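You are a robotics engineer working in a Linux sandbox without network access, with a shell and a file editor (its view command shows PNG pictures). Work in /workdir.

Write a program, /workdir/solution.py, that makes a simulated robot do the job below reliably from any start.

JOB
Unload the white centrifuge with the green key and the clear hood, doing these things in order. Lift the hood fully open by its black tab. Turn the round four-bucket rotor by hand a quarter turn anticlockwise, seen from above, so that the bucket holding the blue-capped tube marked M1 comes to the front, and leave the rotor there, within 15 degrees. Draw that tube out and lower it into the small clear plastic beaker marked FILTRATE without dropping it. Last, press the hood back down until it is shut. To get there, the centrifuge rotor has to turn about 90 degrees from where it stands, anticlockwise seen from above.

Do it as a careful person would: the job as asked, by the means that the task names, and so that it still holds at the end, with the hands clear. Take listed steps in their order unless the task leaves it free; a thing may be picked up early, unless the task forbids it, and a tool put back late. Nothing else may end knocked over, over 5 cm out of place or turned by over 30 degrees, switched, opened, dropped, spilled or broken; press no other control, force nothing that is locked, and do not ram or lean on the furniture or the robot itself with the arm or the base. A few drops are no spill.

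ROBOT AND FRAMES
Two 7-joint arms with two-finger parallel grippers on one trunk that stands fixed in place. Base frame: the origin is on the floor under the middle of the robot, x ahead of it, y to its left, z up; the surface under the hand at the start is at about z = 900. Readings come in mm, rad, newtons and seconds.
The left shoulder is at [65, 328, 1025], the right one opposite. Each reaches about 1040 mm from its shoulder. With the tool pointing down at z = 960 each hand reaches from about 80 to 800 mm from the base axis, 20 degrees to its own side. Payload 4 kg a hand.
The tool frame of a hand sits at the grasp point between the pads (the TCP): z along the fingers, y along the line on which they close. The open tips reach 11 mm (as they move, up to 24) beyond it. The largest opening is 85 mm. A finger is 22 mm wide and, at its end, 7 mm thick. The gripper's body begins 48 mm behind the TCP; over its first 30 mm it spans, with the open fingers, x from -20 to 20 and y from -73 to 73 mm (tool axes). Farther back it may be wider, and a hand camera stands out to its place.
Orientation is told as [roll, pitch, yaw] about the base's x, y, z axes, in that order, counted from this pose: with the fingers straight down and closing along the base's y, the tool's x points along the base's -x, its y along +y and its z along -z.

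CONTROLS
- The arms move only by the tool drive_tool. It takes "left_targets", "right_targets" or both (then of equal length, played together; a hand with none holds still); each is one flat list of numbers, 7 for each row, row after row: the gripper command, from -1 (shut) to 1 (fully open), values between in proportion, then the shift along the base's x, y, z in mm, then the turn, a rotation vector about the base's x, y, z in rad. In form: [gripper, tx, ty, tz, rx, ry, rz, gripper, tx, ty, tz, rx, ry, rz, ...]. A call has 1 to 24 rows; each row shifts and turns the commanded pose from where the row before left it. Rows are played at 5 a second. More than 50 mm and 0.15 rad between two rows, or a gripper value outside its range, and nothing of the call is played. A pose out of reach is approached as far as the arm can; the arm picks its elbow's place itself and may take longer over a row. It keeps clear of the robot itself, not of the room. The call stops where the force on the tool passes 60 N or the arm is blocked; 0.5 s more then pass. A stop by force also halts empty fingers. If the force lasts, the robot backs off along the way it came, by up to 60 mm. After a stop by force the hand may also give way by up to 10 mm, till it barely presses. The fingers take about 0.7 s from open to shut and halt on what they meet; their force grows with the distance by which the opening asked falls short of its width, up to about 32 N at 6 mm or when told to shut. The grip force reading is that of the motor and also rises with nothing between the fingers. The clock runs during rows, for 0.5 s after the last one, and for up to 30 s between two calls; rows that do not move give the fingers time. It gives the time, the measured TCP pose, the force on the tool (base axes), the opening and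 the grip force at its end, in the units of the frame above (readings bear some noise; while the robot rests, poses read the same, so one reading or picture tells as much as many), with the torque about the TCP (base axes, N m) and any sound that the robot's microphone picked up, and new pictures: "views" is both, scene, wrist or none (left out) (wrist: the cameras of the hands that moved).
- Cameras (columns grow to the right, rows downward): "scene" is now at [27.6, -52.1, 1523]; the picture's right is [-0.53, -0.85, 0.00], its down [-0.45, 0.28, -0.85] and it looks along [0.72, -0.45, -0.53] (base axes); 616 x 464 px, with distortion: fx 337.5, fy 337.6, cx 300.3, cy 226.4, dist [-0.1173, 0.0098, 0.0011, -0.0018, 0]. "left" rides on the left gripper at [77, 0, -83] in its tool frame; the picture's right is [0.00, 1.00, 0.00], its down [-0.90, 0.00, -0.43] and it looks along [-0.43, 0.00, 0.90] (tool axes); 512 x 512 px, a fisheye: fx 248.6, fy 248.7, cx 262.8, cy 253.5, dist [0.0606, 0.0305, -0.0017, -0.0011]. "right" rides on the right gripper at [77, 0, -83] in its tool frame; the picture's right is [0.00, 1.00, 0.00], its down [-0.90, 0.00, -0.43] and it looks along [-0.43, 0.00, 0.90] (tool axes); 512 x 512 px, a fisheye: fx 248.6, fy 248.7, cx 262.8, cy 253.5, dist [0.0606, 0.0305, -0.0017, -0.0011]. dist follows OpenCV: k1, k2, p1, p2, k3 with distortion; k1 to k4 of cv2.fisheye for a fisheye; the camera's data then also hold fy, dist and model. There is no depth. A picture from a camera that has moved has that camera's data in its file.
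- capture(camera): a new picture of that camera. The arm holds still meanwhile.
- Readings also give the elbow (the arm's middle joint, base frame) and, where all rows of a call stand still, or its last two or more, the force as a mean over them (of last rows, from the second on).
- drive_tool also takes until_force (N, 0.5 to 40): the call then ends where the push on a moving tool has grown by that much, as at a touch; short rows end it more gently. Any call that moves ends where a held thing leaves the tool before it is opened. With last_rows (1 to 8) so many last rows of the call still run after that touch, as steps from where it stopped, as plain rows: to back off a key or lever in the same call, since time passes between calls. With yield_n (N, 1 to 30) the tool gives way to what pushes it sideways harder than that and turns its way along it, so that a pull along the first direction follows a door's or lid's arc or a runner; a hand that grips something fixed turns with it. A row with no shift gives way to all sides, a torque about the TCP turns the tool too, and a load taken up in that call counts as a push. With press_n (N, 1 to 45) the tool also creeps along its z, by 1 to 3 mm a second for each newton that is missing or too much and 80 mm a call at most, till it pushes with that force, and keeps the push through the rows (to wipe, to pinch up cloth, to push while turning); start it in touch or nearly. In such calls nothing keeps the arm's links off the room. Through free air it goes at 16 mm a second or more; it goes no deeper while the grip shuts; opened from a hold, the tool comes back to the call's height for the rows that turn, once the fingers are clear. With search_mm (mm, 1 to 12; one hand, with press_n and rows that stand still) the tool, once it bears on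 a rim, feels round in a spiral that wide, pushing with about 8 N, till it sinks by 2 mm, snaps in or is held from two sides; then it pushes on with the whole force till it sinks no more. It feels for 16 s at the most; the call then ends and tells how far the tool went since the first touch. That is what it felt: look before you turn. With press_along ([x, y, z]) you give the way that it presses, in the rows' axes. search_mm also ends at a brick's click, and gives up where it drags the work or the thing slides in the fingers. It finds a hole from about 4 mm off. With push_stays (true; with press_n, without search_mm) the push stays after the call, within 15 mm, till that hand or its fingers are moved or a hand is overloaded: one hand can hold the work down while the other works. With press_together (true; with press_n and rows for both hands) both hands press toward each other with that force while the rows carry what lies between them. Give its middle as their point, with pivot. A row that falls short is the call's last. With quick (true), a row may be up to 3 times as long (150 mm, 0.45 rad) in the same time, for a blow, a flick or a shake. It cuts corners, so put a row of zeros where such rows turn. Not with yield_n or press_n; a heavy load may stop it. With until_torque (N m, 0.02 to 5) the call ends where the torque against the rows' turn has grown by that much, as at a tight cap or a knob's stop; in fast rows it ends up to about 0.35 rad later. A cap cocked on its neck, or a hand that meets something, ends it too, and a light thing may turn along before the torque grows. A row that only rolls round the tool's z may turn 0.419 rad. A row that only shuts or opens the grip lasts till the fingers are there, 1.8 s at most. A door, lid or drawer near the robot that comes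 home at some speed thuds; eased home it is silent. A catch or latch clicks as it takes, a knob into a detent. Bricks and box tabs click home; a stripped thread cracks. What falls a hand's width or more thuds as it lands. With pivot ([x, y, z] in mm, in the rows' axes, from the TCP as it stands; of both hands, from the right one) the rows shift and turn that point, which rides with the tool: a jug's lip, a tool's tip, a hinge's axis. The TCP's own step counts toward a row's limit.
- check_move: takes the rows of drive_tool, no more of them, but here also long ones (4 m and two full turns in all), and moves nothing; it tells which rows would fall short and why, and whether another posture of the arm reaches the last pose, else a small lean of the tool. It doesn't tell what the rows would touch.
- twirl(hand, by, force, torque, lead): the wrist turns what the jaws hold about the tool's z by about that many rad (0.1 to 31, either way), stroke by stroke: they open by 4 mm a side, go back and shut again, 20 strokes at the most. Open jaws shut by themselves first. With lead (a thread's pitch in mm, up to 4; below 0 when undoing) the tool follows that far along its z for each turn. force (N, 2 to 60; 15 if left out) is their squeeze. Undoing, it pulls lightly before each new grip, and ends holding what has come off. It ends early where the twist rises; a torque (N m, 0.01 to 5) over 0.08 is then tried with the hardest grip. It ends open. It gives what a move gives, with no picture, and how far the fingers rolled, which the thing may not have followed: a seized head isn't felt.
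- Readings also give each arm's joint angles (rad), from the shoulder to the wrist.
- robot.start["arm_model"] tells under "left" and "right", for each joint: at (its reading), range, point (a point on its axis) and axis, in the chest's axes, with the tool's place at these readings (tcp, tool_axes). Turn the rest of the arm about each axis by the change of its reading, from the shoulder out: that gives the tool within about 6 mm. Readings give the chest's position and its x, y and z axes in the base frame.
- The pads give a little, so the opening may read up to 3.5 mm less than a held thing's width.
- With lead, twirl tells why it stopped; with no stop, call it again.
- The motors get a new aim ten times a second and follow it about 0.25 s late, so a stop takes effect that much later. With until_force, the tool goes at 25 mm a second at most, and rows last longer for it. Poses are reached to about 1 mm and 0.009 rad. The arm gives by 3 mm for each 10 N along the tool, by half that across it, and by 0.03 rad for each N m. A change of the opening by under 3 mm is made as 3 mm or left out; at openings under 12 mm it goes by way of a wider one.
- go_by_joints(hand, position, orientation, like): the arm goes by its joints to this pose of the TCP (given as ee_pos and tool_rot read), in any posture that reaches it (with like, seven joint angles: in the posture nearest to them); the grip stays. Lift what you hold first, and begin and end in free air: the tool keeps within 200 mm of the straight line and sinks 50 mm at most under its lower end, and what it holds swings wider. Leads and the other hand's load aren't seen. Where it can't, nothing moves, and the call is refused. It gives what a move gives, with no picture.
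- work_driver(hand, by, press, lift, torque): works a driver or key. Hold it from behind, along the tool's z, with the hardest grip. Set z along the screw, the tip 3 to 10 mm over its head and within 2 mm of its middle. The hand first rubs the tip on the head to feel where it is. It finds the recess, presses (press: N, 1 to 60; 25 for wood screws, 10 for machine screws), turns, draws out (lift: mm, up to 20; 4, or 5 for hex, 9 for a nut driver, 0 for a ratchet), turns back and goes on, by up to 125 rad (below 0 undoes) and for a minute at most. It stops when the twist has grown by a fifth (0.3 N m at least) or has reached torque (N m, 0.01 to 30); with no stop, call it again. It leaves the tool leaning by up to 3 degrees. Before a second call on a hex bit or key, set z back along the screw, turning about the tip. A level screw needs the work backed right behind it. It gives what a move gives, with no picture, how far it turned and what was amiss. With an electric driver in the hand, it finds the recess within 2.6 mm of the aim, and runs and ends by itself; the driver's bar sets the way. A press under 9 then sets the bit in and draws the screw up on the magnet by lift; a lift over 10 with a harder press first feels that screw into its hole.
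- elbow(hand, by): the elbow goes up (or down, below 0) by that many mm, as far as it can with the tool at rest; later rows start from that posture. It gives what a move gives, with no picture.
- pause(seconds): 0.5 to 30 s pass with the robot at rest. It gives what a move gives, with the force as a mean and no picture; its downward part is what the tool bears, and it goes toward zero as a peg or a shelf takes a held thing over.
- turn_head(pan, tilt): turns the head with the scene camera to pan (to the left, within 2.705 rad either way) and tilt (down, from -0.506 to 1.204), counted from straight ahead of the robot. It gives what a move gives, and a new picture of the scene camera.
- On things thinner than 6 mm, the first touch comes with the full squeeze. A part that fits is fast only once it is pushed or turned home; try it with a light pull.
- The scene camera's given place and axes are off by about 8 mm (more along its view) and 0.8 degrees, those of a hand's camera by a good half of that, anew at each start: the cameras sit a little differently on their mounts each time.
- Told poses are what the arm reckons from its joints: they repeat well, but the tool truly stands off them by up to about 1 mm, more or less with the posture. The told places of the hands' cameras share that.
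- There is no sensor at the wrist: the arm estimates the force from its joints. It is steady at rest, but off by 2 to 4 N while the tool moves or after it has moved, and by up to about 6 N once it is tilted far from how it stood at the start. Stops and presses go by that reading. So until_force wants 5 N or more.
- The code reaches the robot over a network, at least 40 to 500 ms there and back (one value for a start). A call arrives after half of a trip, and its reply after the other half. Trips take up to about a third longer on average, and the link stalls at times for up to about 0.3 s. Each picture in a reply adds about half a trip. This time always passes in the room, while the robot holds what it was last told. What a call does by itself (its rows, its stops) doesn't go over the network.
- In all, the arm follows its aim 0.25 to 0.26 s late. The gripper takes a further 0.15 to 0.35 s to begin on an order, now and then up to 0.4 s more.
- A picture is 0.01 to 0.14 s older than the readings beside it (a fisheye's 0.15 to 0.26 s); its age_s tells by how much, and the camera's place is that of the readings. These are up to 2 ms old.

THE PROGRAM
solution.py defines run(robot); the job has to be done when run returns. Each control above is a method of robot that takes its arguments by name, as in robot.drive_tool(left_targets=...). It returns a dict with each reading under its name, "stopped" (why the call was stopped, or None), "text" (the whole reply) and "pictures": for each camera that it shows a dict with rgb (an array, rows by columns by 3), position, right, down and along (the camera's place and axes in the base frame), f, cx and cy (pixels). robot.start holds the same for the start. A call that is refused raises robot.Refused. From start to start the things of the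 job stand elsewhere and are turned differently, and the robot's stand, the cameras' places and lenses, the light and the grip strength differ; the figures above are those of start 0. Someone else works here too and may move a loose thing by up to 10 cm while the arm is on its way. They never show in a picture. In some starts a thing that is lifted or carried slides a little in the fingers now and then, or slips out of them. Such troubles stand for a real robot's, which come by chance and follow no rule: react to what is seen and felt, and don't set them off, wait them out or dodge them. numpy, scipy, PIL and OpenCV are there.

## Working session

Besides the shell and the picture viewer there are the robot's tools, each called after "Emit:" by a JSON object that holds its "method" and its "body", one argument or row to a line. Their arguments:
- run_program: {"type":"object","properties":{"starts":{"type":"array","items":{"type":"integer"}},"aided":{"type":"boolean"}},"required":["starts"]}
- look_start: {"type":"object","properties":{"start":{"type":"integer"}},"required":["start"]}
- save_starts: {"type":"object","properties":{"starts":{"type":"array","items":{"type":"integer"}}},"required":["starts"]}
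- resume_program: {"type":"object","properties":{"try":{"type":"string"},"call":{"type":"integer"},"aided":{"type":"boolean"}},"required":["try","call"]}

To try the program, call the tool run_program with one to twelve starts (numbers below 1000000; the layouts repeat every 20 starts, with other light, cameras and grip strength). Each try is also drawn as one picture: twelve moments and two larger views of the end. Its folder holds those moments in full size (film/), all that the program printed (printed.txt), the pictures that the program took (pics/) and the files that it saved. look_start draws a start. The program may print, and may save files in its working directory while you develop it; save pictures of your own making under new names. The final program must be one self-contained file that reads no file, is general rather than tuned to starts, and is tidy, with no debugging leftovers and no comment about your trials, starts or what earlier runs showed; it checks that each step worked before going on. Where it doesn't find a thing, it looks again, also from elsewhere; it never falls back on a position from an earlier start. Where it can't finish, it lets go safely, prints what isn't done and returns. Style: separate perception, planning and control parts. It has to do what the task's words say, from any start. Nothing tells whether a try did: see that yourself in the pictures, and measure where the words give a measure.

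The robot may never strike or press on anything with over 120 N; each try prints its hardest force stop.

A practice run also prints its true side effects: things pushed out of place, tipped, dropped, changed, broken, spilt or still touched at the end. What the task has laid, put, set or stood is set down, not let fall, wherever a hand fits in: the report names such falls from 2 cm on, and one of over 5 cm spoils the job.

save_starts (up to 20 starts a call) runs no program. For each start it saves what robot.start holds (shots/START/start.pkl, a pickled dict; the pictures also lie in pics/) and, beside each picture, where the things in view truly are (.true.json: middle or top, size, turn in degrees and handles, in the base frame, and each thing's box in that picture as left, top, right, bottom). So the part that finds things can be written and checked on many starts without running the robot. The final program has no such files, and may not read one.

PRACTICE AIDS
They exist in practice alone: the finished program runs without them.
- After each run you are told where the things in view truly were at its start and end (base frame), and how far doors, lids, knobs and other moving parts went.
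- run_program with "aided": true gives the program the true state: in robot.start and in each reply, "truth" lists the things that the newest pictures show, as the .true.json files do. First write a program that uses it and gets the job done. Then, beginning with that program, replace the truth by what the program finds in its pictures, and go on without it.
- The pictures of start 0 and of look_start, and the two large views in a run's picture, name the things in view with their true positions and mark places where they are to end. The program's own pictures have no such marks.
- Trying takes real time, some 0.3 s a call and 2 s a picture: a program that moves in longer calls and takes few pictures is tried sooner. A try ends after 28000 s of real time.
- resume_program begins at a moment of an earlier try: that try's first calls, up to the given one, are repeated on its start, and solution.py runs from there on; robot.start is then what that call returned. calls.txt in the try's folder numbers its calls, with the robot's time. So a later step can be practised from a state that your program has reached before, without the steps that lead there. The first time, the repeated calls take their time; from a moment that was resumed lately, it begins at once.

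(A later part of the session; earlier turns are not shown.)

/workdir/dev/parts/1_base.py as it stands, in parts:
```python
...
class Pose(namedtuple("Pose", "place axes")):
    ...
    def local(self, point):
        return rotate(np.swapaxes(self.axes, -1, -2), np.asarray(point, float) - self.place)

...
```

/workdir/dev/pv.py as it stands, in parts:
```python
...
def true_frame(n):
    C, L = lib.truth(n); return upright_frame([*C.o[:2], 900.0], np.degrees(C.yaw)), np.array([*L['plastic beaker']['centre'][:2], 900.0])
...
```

```bash
cd /workdir/dev; cat parts/5_job.py; cat hook.py; cat x_drop.py; cat edit.py
```

```text
# =====================================================================================
# The job
# =====================================================================================

ATTEMPTS = 3
CRUISE_HEIGHT = BENCH_HEIGHT + 310.0
TAB_WIDTH = TAB_BOX[1, 1] - TAB_BOX[0, 1]
FREE_SWING = 77.0  # up to this angle the hood moves easily
STOP_FORCE = 41.0  # resistance that marks the end of the hood's travel
STAYS_OPEN = 64.0  # let go, the hood may settle back to this angle
PRESS_FROM = 9.0
ROTOR_TOLERANCE = 4.0


def arc(pose_at, start, end):
    angles = np.linspace(start, end, math.ceil(abs(end - start) / 2.0) + 2)
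    return [pose_at(angle) for angle in angles[1:]]


class Job:
    """The steps of the job, each with its own check."""

    def __init__(self, robot):
        self.arms = {side: Arm(robot, side) for side in ("left", "right")}
        self.eyes = Eyes(robot, self.arms)
        self.arm = self.plan = self.beaker = self.bucket = self.tilt = None
        self.hood_angle = 0.0

    @property
    def centrifuge(self):
        return self.plan.centrifuge

    def look_from(self, *poses):
        self.arm.travel(*poses)
        return self.eyes.look(self.arm.side)

    def make_room(self, place):
        """Takes the idle hand aside if it hangs near a place where the other is to go."""
        for arm in self.arms.values():
            aside = stand_aside(arm.model, arm.home)
            is_near = np.linalg.norm((arm.aim.place - place)[:2]) < 450.0
            if arm is not self.arm and is_near and not arm.is_at(aside):
                arm.follow([aside], BRISK)

    def look_down_on(self, place):
        pose = self.plan.bench_view(place)
        self.make_room(place)
        return self.look_from(pose)

    def return_to_front(self):
        self.arm.travel(self.plan.front_view())
        self.arm.unwind()

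    def look_at_centrifuge(self):
        """A view from the front, which also brings the centrifuge's frame up to date."""
        self.return_to_front()
        for pose in (self.plan.front_view(), *self.plan.side_views()):
            view = self.look_from(pose)
            frame = track_centrifuge(view, self.centrifuge)
            if frame is not None:
                self.plan.centrifuge = frame
                return view
        raise Unfinished("the centrifuge is lost from sight")

    # ---- finding things ----

    def scout(self):
        """Looks round with one hand's camera after the other until the centrifuge is seen."""
        for arm in self.arms.values():
            home, posture = arm.aim, arm.read("joint angles")
            outward = np.sign(arm.model.shoulder[1])
            arm.rise_to(CRUISE_HEIGHT)
            for azimuth in (20.0 * outward, 65.0 * outward, -25.0 * outward):
                arm.repose(lookout_pose(arm.model, azimuth))
                rough = spot_centrifuge([self.eyes.look(arm.side), self.eyes.look("scene")])
                if rough is not None:
                    break
            if rough is None or arm is not self.nearest_arm(rough.place):
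                arm.repose(home.shifted(UP * 50.0), posture)
            if rough is not None:
                return rough
        raise Unfinished("the centrifuge is nowhere to be seen")

    def nearest_arm(self, place):
        return min(self.arms.values(), key=lambda arm: np.linalg.norm(arm.model.shoulder - place))

    def take_posture(self):
        """Turns the camera on top and the elbow up, high over the front of the bench."""
        self.arm.rise_to(CRUISE_HEIGHT)
        view = self.plan.survey_pose(0.0, 450.0)
        halfway = lookout_pose(self.arm.model, bearing(view.place - self.arm.model.shoulder))
        if not (self.arm.repose(view) or self.arm.repose(halfway)):
            raise Unfinished("the arm finds no way into its working posture")

    def find_centrifuge(self):
        rough = spot_centrifuge(self.eyes.first_views()) or self.scout()
        for _ in range(ATTEMPTS):
            self.arm = self.nearest_arm(rough.place)
            self.plan = Planner(self.arm.model, rough)
            self.take_posture()
            first = self.look_from(self.plan.survey_pose(0.0, 400.0))
            self.plan.centrifuge = spot_centrifuge([first]) or rough
            views = [first, *map(self.look_from, self.plan.side_views())]
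            frame = survey_centrifuge(views, self.centrifuge)
            if frame is not None:
                self.plan.centrifuge = frame
                self.eyes.mounts[self.arm.side] = first.mount
                angle, support = hood_fit(views, frame)
                self.hood_angle = angle if support > 0.55 else 0.0
                return
            rough = self.scout()
        raise Unfinished("the centrifuge cannot be measured")

    def confirm_beaker(self, guess):
        """Looks at a place from two sides. Gives the beaker's place if it stands near there."""
        aside = 50.0 * self.centrifuge.axes[:, 1]
        try:
            first = self.look_down_on(guess + aside)
            place = spot_beaker(first, guess, 220.0)
            if place is None:
                return None
            side = 1.0 if (place - first.told.place) @ aside > 0.0 else -1.0
            second = self.look_down_on(place + side * aside)
        except OutOfReach:
            return None
        place, support = beaker_fit([first, second], place)
        return place if support > 0.7 else None

    def find_beaker(self):
        self.return_to_front()
        middle = self.centrifuge.point([-300.0, 0.0, 0.0])
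        views = [self.eyes.look("scene"), self.eyes.look(self.arm.side), *self.eyes.first_views()]
        rings = sorted((ring for view in views for ring in beaker_candidates(view, middle, 600.0)),
                       key=lambda ring: -ring[0])
        guesses = [place for score, place in rings if score > 0.55 and self.plan.is_bare_bench(place)]
        for guess in guesses[:3] + self.plan.bench_sweep():
            self.beaker = self.confirm_beaker(guess)
            if self.beaker is not None:
                return
        raise Unfinished("the beaker is nowhere to be seen")

    # ---- the hood ----

    def measure_hood(self, likely_raised=True):
        self.arm.opening = FULL_OPENING
        views, support = [], 0.0
        if likely_raised:
            views.append(self.look_from(self.plan.hood_view()))
            angle, support = hood_fit(views, self.centrifuge)
        if support < 0.75:
            views += [self.look_at_centrifuge(), *map(self.look_from, self.plan.side_views())]
            angle, support = hood_fit(views, self.centrifuge)
            self.return_to_front()
        if support < 0.45:
            raise Unfinished("the hood's tab is not to be seen")
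        self.hood_angle = angle
        return angle

    def pinch_tab(self, angle, pinch):
        pose = self.plan.tab_pose(angle, pinch)
        if pose is None:
            raise Unfinished("the tab is out of reach")
        self.arm.opening = TAB_WIDTH + 18.0
        self.arm.travel(pose.backed(70.0, 25.0), pose.backed(28.0, 4.0))
        self.arm.follow([pose.backed(12.0), pose], GENTLE, guard=10.0)
        return self.arm.grasp(TAB_WIDTH)

    def repinch_tab(self, pinch, next_pinch):
        angle = self.plan.tab_angle(self.arm.pose, pinch)
        self.arm.set_opening(TAB_WIDTH + 10.0)
        self.arm.follow([self.plan.tab_pose(angle, next_pinch)], GENTLE, guard=10.0)
        return self.arm.grasp(TAB_WIDTH)

    def swing_tab(self, end, pinch):
        start = self.plan.tab_angle(self.arm.aim, pinch)
        path = arc(lambda angle: self.plan.tab_pose(angle, pinch), min(start, self.plan.tab_reach()), end)
        return self.arm.follow(path, STEADY) and self.arm.holds(TAB_WIDTH)

    def release_tab(self):
        self.arm.set_opening(TAB_WIDTH + 18.0)
        self.arm.travel(self.arm.aim.backed(20.0, 15.0), self.arm.aim.backed(90.0, 35.0), pace=STEADY)

    def lift_by_tab(self):
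        last = min(FREE_SWING, self.plan.tab_reach() - 3.5)
        if self.hood_angle < REGRIP_ANGLE:
            held = (self.pinch_tab(self.hood_angle, LOW_PINCH)
                    and self.swing_tab(REGRIP_ANGLE, LOW_PINCH)
                    and self.repinch_tab(LOW_PINCH, HIGH_PINCH))
        else:
            held = self.pinch_tab(min(self.hood_angle, last), HIGH_PINCH)
        if held:
            self.swing_tab(last, HIGH_PINCH)
        self.release_tab()

    def push_to_stop(self):
        """Pushes the hood through its stiff last degrees. True if its stop was felt."""
        pose_at = self.plan.final_push(self.hood_angle)
        start = pose_at(self.hood_angle)
        self.arm.opening = 0.0
        self.arm.travel(start.backed(70.0), start.backed(20.0))
        unloaded = self.arm.force
        self.arm.follow([start, *arc(pose_at, self.hood_angle, FREE_SWING + 2.0)], GENTLE, guard=25.0)
        for angle in np.arange(FREE_SWING + 4.0, HOOD_TRAVEL + 6.0, 1.25):
            self.arm.follow([pose_at(angle)], GENTLE)
            resistance = (unloaded - self.arm.force) @ self.centrifuge.axes[:, 0]
            if resistance > STOP_FORCE:
                break
        self.arm.follow(arc(pose_at, angle, STAYS_OPEN), GENTLE)
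        self.arm.travel(self.arm.aim.backed(70.0))
        return resistance > STOP_FORCE and angle > HOOD_TRAVEL - 2.5

    def open_hood(self):
        for _ in range(ATTEMPTS):
            self.look_at_centrifuge()
            if self.hood_angle < STAYS_OPEN:
                self.lift_by_tab()
            if self.measure_hood() > STAYS_OPEN and self.push_to_stop() and self.measure_hood() > STAYS_OPEN:
                return
        raise Unfinished("the hood does not open fully")

    def pull_into_reach(self):
        """Draws the open hood forward by its side wall until the tab can be reached."""
        pose_at = self.plan.wall_pinch(self.hood_angle)
        start = pose_at(self.hood_angle)
        self.arm.opening = 30.0
        self.arm.travel(start.backed(130.0), start.backed(35.0))
        self.arm.follow([start], GENTLE, guard=10.0)
        self.arm.set_opening(0.0)
        self.arm.follow(arc(pose_at, self.hood_angle, REGRIP_ANGLE + 5.0), STEADY)
        self.arm.set_opening(30.0)
        self.arm.travel(self.arm.aim.backed(110.0))

    def lower_by_tab(self):
        if self.hood_angle > REGRIP_ANGLE:
            held = (self.pinch_tab(self.hood_angle, HIGH_PINCH)
                    and self.swing_tab(REGRIP_ANGLE, HIGH_PINCH)
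                    and self.repinch_tab(HIGH_PINCH, LOW_PINCH))
        else:
            held = self.pinch_tab(self.hood_angle, LOW_PINCH)
        held = held and self.swing_tab(PRESS_FROM, LOW_PINCH)
        self.release_tab()
        return held

    def press_shut(self):
        """Presses on the hood's top; True if it comes to rest at the height of the shut hood."""
        pose_at = self.plan.top_press()
        above = pose_at(PRESS_FROM + 8.0)
        self.arm.opening = 0.0
        self.arm.travel(above.backed(50.0), above)
        touched = not self.arm.follow(arc(pose_at, PRESS_FROM + 8.0, -8.0), Pace(1.4, 0.04), guard=15.0)
        height = (self.arm.pose.place - pose_at(0.0).place) @ UP
        self.arm.travel(self.arm.aim.backed(40.0))
        return touched and abs(height) < 4.0

    def shut_hood(self):
        for _ in range(ATTEMPTS):
            if self.measure_hood() > self.plan.tab_reach() - 2.0:
                self.pull_into_reach()
                self.measure_hood()
            lowered = self.hood_angle < PRESS_FROM + 4.0 or self.lower_by_tab()
            if lowered and self.press_shut() and self.measure_hood(likely_raised=False) < 1.5:
                return
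            self.look_at_centrifuge()
        raise Unfinished("the hood does not shut")

    # ---- the rotor ----

    def measure_rotor(self):
        """Finds the bearing of the tube's bucket. True if the tube is in it."""
        self.arm.opening = FULL_OPENING
        view = self.look_at_centrifuge()
        seen = tube_bearing(view, self.centrifuge)
        if seen is None and self.bucket is None:
            for pose in self.plan.side_views():
                if seen is None:
                    view = self.look_from(pose)
                    seen = tube_bearing(view, self.centrifuge)
            if seen is None:
                raise Unfinished("no blue cap is to be seen in the rotor")
        guess = self.bucket if seen is None else seen
        self.bucket = FRONT + wrap(rotor_bearing(view, self.centrifuge, guess) - FRONT)
        return seen is not None

    def turn_bucket(self, start, end):
        path = self.plan.rotor_stroke(start, end, self.hood_angle)
        self.arm.opening = BUCKET_WIDTH + 12.0
        self.arm.travel(path[0].backed(90.0), path[0].backed(25.0))
        if self.arm.follow(path[:1], GENTLE, guard=10.0):
            self.arm.set_opening(BUCKET_WIDTH - 4.0)
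            self.arm.follow(path[1:], Pace(4.0, 0.06), guard=25.0)
        self.arm.set_opening(BUCKET_WIDTH + 12.0)
        self.arm.travel(self.arm.aim.backed(90.0), pace=STEADY)

    def turn_rotor(self, tolerance=ROTOR_TOLERANCE):
        for _ in range(ATTEMPTS + 3):
            self.measure_rotor()
            to_go = FRONT - self.bucket
            if abs(to_go) < tolerance:
                return
            end = self.bucket + to_go / math.ceil(abs(to_go) / 52.0)
            self.turn_bucket(self.bucket, end)
            self.bucket = end
        raise Unfinished("the rotor does not come to the front")

    # ---- the tube ----

    def draw_tube(self):
        """Takes the tube by its cap and lifts it clear of the rotor. True if it is still held."""
        grasp, self.tilt = self.plan.cap_grasp(self.bucket, self.hood_angle, self.beaker)
        self.arm.opening = CAP_WIDTH + 18.0
        self.arm.travel(grasp.backed(80.0), grasp.backed(28.0))
        if self.arm.follow([grasp], GENTLE, guard=10.0) and self.arm.grasp(CAP_WIDTH):
            lifted = self.arm.follow([grasp.shifted(UP * (CARRY_HEIGHT - TUBE_SEAT))], Pace(7.0, 0.04))
            if lifted and self.arm.holds(CAP_WIDTH):
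                self.arm.travel(self.arm.aim.shifted(-100.0 * self.centrifuge.axes[:, 0]), pace=STEADY)
                return True
        self.arm.set_opening(CAP_WIDTH + 18.0)
        self.arm.travel(self.arm.aim.backed(80.0), pace=STEADY)
        return False

    def beaker_is_below(self, least_support):
        place, support = beaker_fit([self.eyes.look(self.arm.side)], self.beaker)
        if support > max(least_support, 0.6):
            self.beaker = place
        return support > least_support and self.arm.holds(CAP_WIDTH)

    def lower_tube(self, azimuth):
        """Lowers the tube until it stands on the beaker's floor. False, and raised, if it does not."""
        def lower_to(foot, pace, guard):
            return self.arm.follow([tube_pose(self.beaker + UP * foot, azimuth, self.tilt)], pace, guard)

        self.arm.travel(*(tube_pose(self.beaker + UP * (BEAKER_HEIGHT + over), azimuth, self.tilt)
                          for over in (50.0, 25.0)))
        if (self.beaker_is_below(0.3) and lower_to(25.0, GENTLE, 7.0) and self.beaker_is_below(0.55)
                and not lower_to(BEAKER_FLOOR - 8.0, Pace(2.5, 0.04), 6.0)):
            return True
        lower_to(BEAKER_HEIGHT + 50.0, STEADY, None)
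        return False

    def place_tube(self):
        """Brings the held tube to the beaker. True if it is seen in the beaker afterwards."""
        for _ in range(ATTEMPTS + 1):
            azimuth = self.plan.beaker_azimuth(self.beaker, self.tilt)
            view = self.look_from(carry_view(self.beaker, azimuth, self.tilt))
            if not self.arm.holds(CAP_WIDTH):
                return False
            place = spot_beaker(view, self.beaker, 140.0)
            if place is None:
                self.find_beaker()
            elif np.linalg.norm(place - self.beaker) > 25.0:
                self.beaker = place
                self.make_room(place)
            else:
                self.beaker = place
                if self.lower_tube(azimuth):
                    self.arm.set_opening(CAP_WIDTH + 5.0)
                    self.arm.travel(self.arm.aim.shifted(UP * 30.0), pace=GENTLE)
                    self.arm.opening = FULL_OPENING
                    view = self.look_from(carry_view(self.beaker, azimuth, self.tilt))
                    place = spot_beaker(view, self.beaker, 140.0)
                    return cap_in_beaker(view, self.beaker if place is None else place)
        raise Unfinished("the tube does not go into the beaker")

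    def move_tube(self):
        for _ in range(ATTEMPTS + 1):
            if self.draw_tube() and self.place_tube():
                self.turn_rotor(tolerance=2.0 * ROTOR_TOLERANCE)
                return
            if not self.measure_rotor():
                raise Unfinished("the tube is lost")
        raise Unfinished("the tube does not come out")


def run(robot):
    job = Job(robot)
    steps = [("find the centrifuge", job.find_centrifuge), ("find the beaker", job.find_beaker),
             ("open the hood", job.open_hood), ("turn the rotor", job.turn_rotor),
             ("move the tube to the beaker", job.move_tube), ("shut the hood", job.shut_hood)]
    for index, (name, step) in enumerate(steps):
        try:
            step()
        except (Unfinished, robot.Refused) as trouble:
            print(f"Stopped: {trouble}. Not done: {', '.join(left for left, _ in steps[index:])}.")
            return
    print("Done.")


# ---- development hook ----
import json as _json, sys as _sys
try: TRUTH
except NameError: TRUTH = {}
class _Spy:
    def __init__(s, robot):
        s._r = robot; s.start = robot.start; s.Refused = robot.Refused; s.n = 0; s.log = open('log.jsonl', 'w'); s._t(robot.start); s.side = None
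    def _t(s, r):
        for t in r.get('truth') or []:
            if t['name'] == 'centrifuge tube': continue
            TRUTH[t['name']] = t
        return [t for t in r.get('truth') or [] if t['name'] == 'centrifuge tube' and not (t['centre'][2] == 941 and 'tube rack' in TRUTH and math.dist(t['centre'][:2], TRUTH['tube rack']['centre'][:2]) < 80)]
    def __getattr__(s, name):
        def call(**kw):
            f = _sys._getframe(1); who = []
            while f:
                if type(f.f_locals.get('self')).__name__ == 'Job': who.append(f.f_code.co_name)
                f = f.f_back
            try: r = getattr(s._r, name)(**kw)
            except s.Refused as e:
                s.log.write(_json.dumps({'n': s.n, 'call': name, 'who': who, 'refused': str(e)}) + '\n'); s.log.flush(); raise
            s.n += 1; tubes = s._t(r)
            side = kw.get('hand') or ('left' if 'left_targets' in kw else 'right' if 'right_targets' in kw else s.side); s.side = side
            e = {'n': s.n, 'call': name, 'who': who, 't': r.get('time_s'), 'stop': r.get('stopped'), 'cam': kw.get('camera'), 'side': side}
            for k in ('ee_pos', 'tool_rot', 'wrist_force', 'finger_gap', 'grasp_force', 'joint angles', 'elbow'): e[k] = r.get(f'{side}_{k}')
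            e['extra'] = [l for l in r.get('text', '').split('\n') if not l.startswith(('left_', 'right_', 'chest', 'time_s', 'head pan', 'stopped', 'right joints', 'left joints', 'taken'))]
            if TRUTH:
                e['lid'] = TRUTH.get('centrifuge lid', {}).get('now'); e['rotor'] = TRUTH.get('centrifuge rotor', {}).get('now'); e['axis'] = TRUTH.get('centrifuge rotor', {}).get('centre')
                e['beaker'] = TRUTH.get('plastic beaker', {}).get('centre'); e['tube'] = [(t['centre'], t.get('tilt')) for t in tubes]
            if name == 'capture': e['campos'] = r['pictures'][kw['camera']]['position'].tolist()
            s.log.write(_json.dumps(e) + '\n'); s.log.flush()
            return r
        return call
_run = run
def run(robot):
    _run(_Spy(robot))
_vis = open('vision.txt', 'w')
def _watch(name, show):
    f = globals()[name]
    def g(*a, **k):
        r = f(*a, **k); fr = _sys._getframe(1); who = []
        while fr:
            if fr.f_code.co_name not in ('g', '<listcomp>', '<genexpr>'): who.append(fr.f_code.co_name)
            fr = fr.f_back
        _vis.write(_json.dumps([name, who[:3], len(a[0]) if isinstance(a[0], list) else 1, show(r)]) + '\n'); _vis.flush(); return r
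    globals()[name] = g
_watch('hood_fit', lambda r: [round(float(x), 2) for x in r])
_watch('beaker_fit', lambda r: [np.round(r[0][:2], 1).tolist(), round(float(r[1]), 2)])
_watch('centrifuge_fit', lambda r: [np.round([*r[0].place, r[0].heading, r[1]], 1).tolist(), round(float(r[2]), 2)])
_watch('tube_bearing', lambda r: r)
_watch('cap_in_beaker', lambda r: bool(r))

import pickle, os
def resume_job(robot, n, side):
    robot.start.setdefault('arm_model', pickle.load(open(f'/workdir/shots/{n}/start.pkl','rb'))['arm_model'])
    job = Job(robot); job.arm = job.arms[side]; job.arm.opening = 0.0
    return job
def run(robot):
    job = resume_job(robot, 6, 'right'); arm = job.arm
    job.plan = Planner(arm.model, upright_frame([711.0, -527.0, 900.0], -45.0))
    arm.follow([arm.aim.shifted(job.centrifuge.axes @ SHIFT)], STEADY)
    arm.set_opening(CAP_WIDTH + 3.0); print(arm.reading['text'][-200:]); robot.pause(seconds=3.0)
    arm.opening = FULL_OPENING
    job.look_from(job.plan.front_view())
    for p in job.plan.bench_sweep()[:1]:
        job.look_down_on(p)
SHIFT = np.array([-160.0, 0.0, 0.0])
def sub(p, pairs):
    s=open(p).read()
    for a,b in pairs:
        assert s.count(a)==1,(p,a,s.count(a))
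        s=s.replace(a,b)
    open(p,'w').write(s)
def between(p, a, b, new):
    s=open(p).read(); i=s.index(a); j=s.index(b,i); open(p,'w').write(s[:i]+new+s[j:])
```

```bash
cd /workdir/dev; cat data.py | head -40; cat t12.py; cat t3.py; cat vis.py; python3 - <<'E'
import json,glob,numpy as np
for n in range(20):
    f=glob.glob(f'/workdir/shots/{n}/pics/*scene*.true.json')
    T={}
    for g in glob.glob(f'/workdir/shots/{n}/pics/*.true.json')+glob.glob(f'/workdir/shots/{n+20}/pics/*.true.json'):
        d=json.load(open(g)); d=d if isinstance(d,list) else d.get('things',d)
        for t in d: T.setdefault(t['name'],t)
    if n==0: print({k:{a:b for a,b in v.items() if a!='box'} for k,v in T.items()})
E
```

```text
import glob, json, os, re, pickle, numpy as np, cv2
def pic(path):
    p = json.load(open(path + '.json')); p['rgb'] = cv2.imread(path + '.png')[..., ::-1].copy(); return p
def captures(run):
    """[(log entry, path without extension)] of a run, in order"""
    d = sorted(glob.glob(f'/workdir/runs/{run}'))[-1]
    log = [json.loads(l) for l in open(d + '/log.jsonl')]
    caps = [e for e in log if e['call'] in ('capture', 'turn_head') and 'refused' not in e]
    files = [f[:-4] for f in sorted(glob.glob(d + '/pics/*.png')) if not os.path.basename(f).startswith('000')]
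    assert len(caps) == len(files), (d, len(caps), len(files))
    return list(zip(caps, files))
def start_of(run): return int(run.split('start')[1])
if __name__ == '__main__':
    import sys
    for run in sys.argv[2:]:
        print(' '.join(f + '.png' for e, f in captures(run) if re.search(sys.argv[1], '<'.join(e['who']))))
from pv import *
import glob
for run in ['015_start46']:
    V0=run_views('014_start46','look_from<find_centrifuge'); C=survey_centrifuge(V0,true_frame(6)[0]); m=V0[0].mount; print(C.place,C.heading)
    V=run_views(run,'look',m)
    for v in V: print([np.round(s,1) for s in v.spots(BLUE,C.place[2]+13.5,23.0)])
    es=edge_scores
    def edge_scores(*a):
        s=es(*a); print(np.round(s[::3],2)); return s
    import pv; pv.edge_scores=edge_scores
    T=spot_lying_tube(V,C.place[2]); print(T.point(UP*37.5),bearing(T.axes[:,2]))
    cv2.imwrite('/workdir/tmp/m.png',draw(V[1],[placed(box_outline(np.array([[0,-12.5,0],[0,12.5,62.]]),3),T),placed(box_outline(np.array([[0,-13.5,62],[0,13.5,75.]]),3),T)],(240,190,340,270),8))
from pv import *
import pickle,time
for n in range(40):
    st=pickle.load(open(f'/workdir/shots/{n}/start.pkl','rb')); C,B=true_frame(n); DEBUG.clear(); t=time.time()
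    vs=[View(p,np.zeros(6),None if k=='scene' else 85) for k,p in st['pictures'].items()]
    f=spot_centrifuge(vs)
    out=[]
    for v,k in zip(vs,st['pictures']):
        c=beaker_candidates(v,C.point([-300,0,0]),600)
        out.append(k[0]+':'+' '.join(f"{s:.2f}{'*' if np.linalg.norm(p-B)<35 else ''}" for s,p in c[:4]))
    print(n,'-' if f is None else (C.local(f.place).round().astype(int).tolist(),round(wrap(f.heading-C.heading),1)),[float(x) for x in DEBUG],' '.join(out),round(time.time()-t,1))
import sys,json,glob,collections,numpy as np
S=collections.defaultdict(list)
for pre in sys.argv[1:]:
  for d in sorted(glob.glob(f'/workdir/runs/{pre}*')):
    n=d.split('start')[-1]
    V=[json.loads(l) for l in open(d+'/vision.txt')]
    k=0
    for i,(name,who,nv,r) in enumerate(V):
        key=(name,who[0],who[1] if name=='beaker_fit' else '',nv)
        if who[0]=='beaker_is_below': key+=(k%2,); k+=1
        if name in('hood_fit','beaker_fit','centrifuge_fit'): S[key].append((r[1],n))
        elif name=='cap_in_beaker': S[key].append((float(r),n))
        else: S[key].append((float(r is not None),n))
    L=[json.loads(l) for l in open(d+'/log.jsonl')]
    c=collections.Counter(e['who'][-1] for e in L)
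    print(n,list(c.values()),'hood',[r[0] for name,who,nv,r in V if name=='hood_fit'],'rotor',[r[0][4] for name,who,nv,r in V if who[0]=='rotor_bearing'],'stops',[e['who'][0] for e in L if e.get('stop') or 'refused' in e])
for k,v in S.items():
    v=sorted(v); print(k,len(v),'low',v[:4],'med',v[len(v)//2][0])
{'centrifuge lid': {'name': 'centrifuge lid', 'centre': [709.0, -525.0, 1047.0], 'handles': [[631.0, -447.0, 1072.0]], 'moves': 'turns', 'axis': [0.71, 0.71, 0.0], 'pivot': [784.0, -600.0, 981.0], 'now': -0.0, 'shut_open': [0.0, 88.0]}, 'centrifuge rotor': {'name': 'centrifuge rotor', 'centre': [711.0, -527.0, 996.0], 'moves': 'turns', 'axis': [0.0, 0.0, 1.0], 'pivot': [711.0, -527.0, 985.0], 'now': -0.0, 'shut_open': [0.0, 360.0]}, 'centrifuge tube': {'name': 'centrifuge tube', 'centre': [745.0, -493.0, 1031.0], 'size': [27.0, 26.0, 75.0], 'yaw': 45.0, 'tilt': 0, 'foot_top_z': [994.0, 1069.0]}, 'plastic beaker': {'name': 'plastic beaker', 'centre': [342.0, -360.0, 935.0], 'size': [58.0, 55.0, 70.0], 'yaw': 8.0, 'tilt': 0, 'foot_top_z': [900.0, 970.0]}, 'centrifuge start key': {'name': 'centrifuge start key', 'centre': [567.0, -468.0, 963.0], 'handles': [[565.0, -466.0, 966.0]], 'moves': 'slides', 'axis': [0.39, -0.39, -0.83], 'now': -0.0, 'shut_open': [0.0, 3.0]}, 'tube rack': {'name': 'tube rack', 'centre': [651.0, -184.0, 915.0], 'size': [187.0, 49.0, 30.0], 'yaw': -135.0, 'tilt': 0, 'foot_top_z': [900.0, 930.0]}, 'mud bench third unit top drawer': {'name': 'mud bench third unit top drawer', 'centre': [398.0, -468.0, 768.0], 'handles': [[269.0, -340.0, 812.0]], 'moves': 'slides', 'axis': [-0.71, 0.71, 0.0], 'now': 0.0, 'shut_open': [0.0, 400.0]}, 'centrifuge': {'name': 'centrifuge', 'centre': [686.0, -502.0, 968.0], 'size': [240.0, 300.0, 135.0], 'yaw': -135.0,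 'tilt': 0, 'foot_top_z': [900.0, 1035.0]}}
```

```bash
cd /workdir/dev; cat pv.py; python3 vis.py 016 | cut -c1-260; python3 - <<'E'
import json,glob,numpy as np
from pv import *
for n in range(20):
    T={}
    for g in glob.glob(f'/workdir/shots/{n}/pics/*.true.json')+glob.glob(f'/workdir/shots/{n+20}/pics/*.true.json'):
        d=json.load(open(g)); d=d if isinstance(d,list) else d.get('things',d)
        for t in d: T.setdefault(t['name'],t)
    C,B=true_frame(n)
    dr=[C.local(t['handles'][0])[0].round() for k,t in T.items() if ('drawer' in k or 'door' in k) and 'handles' in t]
    print(n,C.place,C.heading,'beaker',C.local(B)[:2].round(),'rack',C.local(T['tube rack']['centre'])[:2].round() if 'tube rack' in T else None,'handles x',dr[:3],[k for k in T if not any(w in k for w in ('centrifuge','drawer','door','beaker','tube rack'))])
E
```

```text
import numpy as np, cv2, json, re
np.set_printoptions(precision=2, suppress=True, linewidth=200)
exec(open('/workdir/dev/parts/1_base.py').read() + open('/workdir/dev/parts/2_perception.py').read())
import lib, data
def true_frame(n):
    C, L = lib.truth(n); return upright_frame([*C.o[:2], 900.0], np.degrees(C.yaw)), np.array([*L['plastic beaker']['centre'][:2], 900.0])
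def run_views(run, pat, mount=None):
    out = []; gap = 85; d = sorted(data.glob.glob(f'/workdir/runs/{run}'))[-1]
    log = [json.loads(l) for l in open(d + '/log.jsonl')]
    for e, f in data.captures(run):
        if re.search(pat, '<'.join(e['who'])):
            gap = [x['finger_gap'] for x in log if x['n'] < e['n'] and x.get('finger_gap') is not None][-1:] or [85]
            v = View(data.pic(f), np.zeros(6) if mount is None else mount, None if e['cam'] in ('scene', None) else gap[0]); v.e = e; v.f = f; out.append(v)
    return out
def draw(v, outlines, box=None, sc=3):
    im = cv2.resize(cv2.imread(v.f + '.png'), None, fx=sc, fy=sc, interpolation=cv2.INTER_CUBIC)
    for o in outlines:
        for p in v.project(o if isinstance(o, np.ndarray) else o.points): cv2.circle(im, tuple(np.round((p + 0.5) * sc - 0.5).astype(int)), 1, (0, 0, 255), -1)
    return im if box is None else im[box[1] * sc:box[3] * sc, box[0] * sc:box[2] * sc]
RUNS = ['008_start3', '008_start4'] + [f'011_start{n}' for n in (1, 7, 10, 12, 14, 19)] + [f'012_start{n}' for n in (0, 2, 5, 8, 11, 13, 17, 27)]
60 [9, 7, 31, 23, 19, 25] hood [0.0, 72.8, 78.4, 78.4, 0.0] rotor [90.0, 133.4, 177.0, 177.0] stops ['lower_to', 'press_shut']
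62 [9, 7, 31, 25, 19, 25] hood [0.0, 72.4, 78.0, 78.0, 0.0] rotor [90.0, 131.4, 177.1, 176.9] stops ['lower_to', 'press_shut']
63 [9, 7, 31, 23, 19, 44] hood [0.0, 76.4, 79.6, 78.8, 36.4, 36.4, 0.0] rotor [90.0, 132.2, 178.8, 178.9] stops ['lower_to', 'swing_tab', 'press_shut']
64 [9, 7, 31, 21, 21, 25] hood [0.0, 72.8, 78.0, 78.8, 0.0] rotor [90.1, 133.4, -178.8, 181.5] stops ['lower_to', 'press_shut']
65 [9, 7, 32, 21, 19, 25] hood [0.0, 73.2, 78.4, 77.6, 0.0] rotor [90.0, 130.8, 176.8, 176.5] stops ['lower_to', 'press_shut']
68 [9, 7, 29, 21, 21, 25] hood [0.0, 72.4, 78.4, 78.0, 0.0] rotor [90.0, 135.1, 179.4, 179.3] stops ['lower_to', 'press_shut']
69 [9, 7, 31, 22, 21, 25] hood [0.0, 72.4, 78.0, 77.6, 0.0] rotor [90.0, 132.6, -179.5, 180.5] stops ['lower_to', 'press_shut']
70 [9, 7, 30, 22, 21, 25] hood [0.0, 72.0, 78.0, 77.2, 0.0] rotor [89.9, 131.7, 178.3, 178.7] stops ['lower_to', 'press_shut']
71 [9, 7, 30, 21, 19, 25] hood [0.0, 72.0, 77.6, 77.6, 0.0] rotor [90.0, 137.6, -177.1, 183.5] stops ['lower_to', 'press_shut']
73 [9, 7, 38, 23, 19, 25] hood [0.0, 72.4, 72.4, 77.2, 77.6, 0.0] rotor [90.0, 129.4, 177.8, 177.8] stops ['lower_to', 'press_shut']
75 [9, 7, 30, 21, 21, 25] hood [0.0, 75.2, 78.8, 77.6, 0.0] rotor [89.9, 131.3, 177.8, 177.7] stops ['lower_to', 'press_shut']
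76 [9, 7, 30, 21, 21, 25] hood [0.0, 72.0, 78.0, 77.2, 0.0] rotor [89.9, 135.4, 179.4, 179.5] stops ['lower_to', 'press_shut']
('centrifuge_fit', 'spot_centrifuge', '', 1) 37 low [(0.0, '60'), (0.0, '71'), (0.0, '73'), (0.31, '68')] med 0.85
('centrifuge_fit', 'survey_centrifuge', '', 3) 24 low [(0.86, '75'), (0.86, '75'), (0.87, '62'), (0.87, '63')] med 0.88
('tube_bearing', 'survey_centrifuge', '', 1) 36 low [(1.0, '60'), (1.0, '60'), (1.0, '60'), (1.0, '62')] med 1.0
('hood_fit', 'find_centrifuge', '', 3) 12 low [(0.79, '75'), (0.8, '60'), (0.8, '71'), (0.81, '63')] med 0.83
('beaker_fit', 'spot_beaker', 'confirm_beaker', 1) 12 low [(1.0, '60'), (1.0, '62'), (1.0, '63'), (1.0, '64')] med 1.0
('beaker_fit', 'confirm_beaker', 'find_beaker', 2) 12 low [(1.0, '60'), (1.0, '62'), (1.0, '63'), (1.0, '64')] med 1.0
('centrifuge_fit', 'track_centrifuge', '', 1) 75 low [(0.85, '62'), (0.85, '63'), (0.85, '63'), (0.85, '65')] med 0.87
('hood_fit', 'measure_hood', '', 1) 37 low [(0.46, '63'), (0.7, '73'), (0.75, '73'), (0.79, '64')] med 0.96
('tube_bearing', 'measure_rotor', '', 1) 48 low [(0.0, '60'), (0.0, '62'), (0.0, '63'), (0.0, '64')] med 1.0
('centrifuge_fit', 'rotor_bearing', '', 1) 48 low [(0.88, '63'), (0.88, '63'), (0.88, '63'), (0.88, '65')] med 0.9
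('beaker_fit', 'spot_beaker', 'place_tube', 1) 24 low [(0.91, '75'), (0.91, '75'), (0.93, '65'), (0.96, '65')] med 1.0
('beaker_fit', 'beaker_is_below', 'lower_tube', 1, 0) 12 low [(0.56, '70'), (0.57, '62'), (0.6, '60'), (0.6, '63')] med 0.61
('beaker_fit', 'beaker_is_below', 'lower_tube', 1, 1) 12 low [(0.93, '71'), (0.93, '75'), (0.94, '70'), (0.96, '64')] med 0.96
('cap_in_beaker', 'place_tube', '', 1) 12 low [(1.0, '60'), (1.0, '62'), (1.0, '63'), (1.0, '64')] med 1.0
('hood_fit', 'measure_hood', '', 3) 12 low [(0.75, '75'), (0.78, '60'), (0.78, '62'), (0.79, '63')] med 0.8
('hood_fit', 'measure_hood', '', 4) 2 low [(0.47, '63'), (0.72, '73')] med 0.72
0 [ 711. -527.  900.] -45.00000000000001 beaker [-379. -143.] rack [-285.  200.] handles x [np.float64(-445.0)] []
1 [739. 569. 900.] 45.00000000000001 beaker [-359. -320.] rack [-285.  200.] handles x [] ['water bath start key', 'water bath temp dial']
2 [527. 781. 900.] 45.00000000000001 beaker [-251. -306.] rack [-285.  200.] handles x [np.float64(-444.0)] ['water bath start key', 'water bath temp dial', 'microfibre cloth', 'water bath hood']
3 [527. 711. 900.] 45.00000000000001 beaker [-287. -358.] rack [-285.  200.] handles x [np.float64(-445.0)] ['water bath start key', 'water bath temp dial', 'water bath hood', 'microfibre cloth', 'water bath']
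4 [ 711. -527.  900.] -45.00000000000001 beaker [-264. -344.] rack [-285.  200.] handles x [np.float64(-445.0)] []
5 [ 711. -527.  900.] -45.00000000000001 beaker [-272.  -66.] rack [-285.  200.] handles x [np.float64(-445.0)] []
6 [ 711. -527.  900.] -45.00000000000001 beaker [-334. -264.] rack [-285.  200.] handles x [np.float64(-445.0)] []
7 [875. 230. 900.] 0.0 beaker [-292. -375.] rack [-285.  200.] handles x [] ['filter pump switch', 'water bath start key']
8 [875. 230. 900.] 0.0 beaker [-373.   12.] rack [-285.  200.] handles x [] ['filter pump switch', 'water bath start key']
9 [ 711. -527.  900.] -45.00000000000001 beaker [-300. -195.] rack [-285.  200.] handles x [np.float64(-445.0)] []
10 [ 711. -527.  900.] -45.00000000000001 beaker [-379. -304.] rack [-285.  200.] handles x [np.float64(-445.0)] []
11 [ 746. -491.  900.] -45.00000000000001 beaker [-293.   21.] rack [-285.  200.] handles x [np.float64(-443.0)] []
12 [875. 130. 900.] 0.0 beaker [-389. -300.] rack [-285.  200.] handles x [] ['water bath start key', 'water bath temp dial', 'filter pump switch', 'microfibre cloth']
13 [ 711. -527.  900.] -45.00000000000001 beaker [-282. -211.] rack [-285.  200.] handles x [np.float64(-445.0)] []
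14 [925. 130. 900.] 0.0 beaker [-403. -177.] rack [-285.  200.] handles x [] ['water bath start key']
15 [ 711. -527.  900.] -45.00000000000001 beaker [-287.  -38.] rack [-285.  200.] handles x [np.float64(-445.0)] []
16 [ 711. -527.  900.] -45.00000000000001 beaker [-368. -168.] rack [-285.  200.] handles x [np.float64(-445.0)] []
17 [739. 569. 900.] 45.00000000000001 beaker [-395.  -81.] rack [-285.  200.] handles x [] ['water bath start key', 'water bath temp dial']
18 [527. 711. 900.] 45.00000000000001 beaker [-363. -387.] rack [-285.  200.] handles x [] ['water bath start key', 'water bath temp dial', 'water bath hood', 'microfibre cloth', 'water bath']
19 [925.  80. 900.] 0.0 beaker [-254.   10.] rack [-285.  200.] handles x [] ['microfibre cloth', 'water bath start key', 'water bath temp dial']
```

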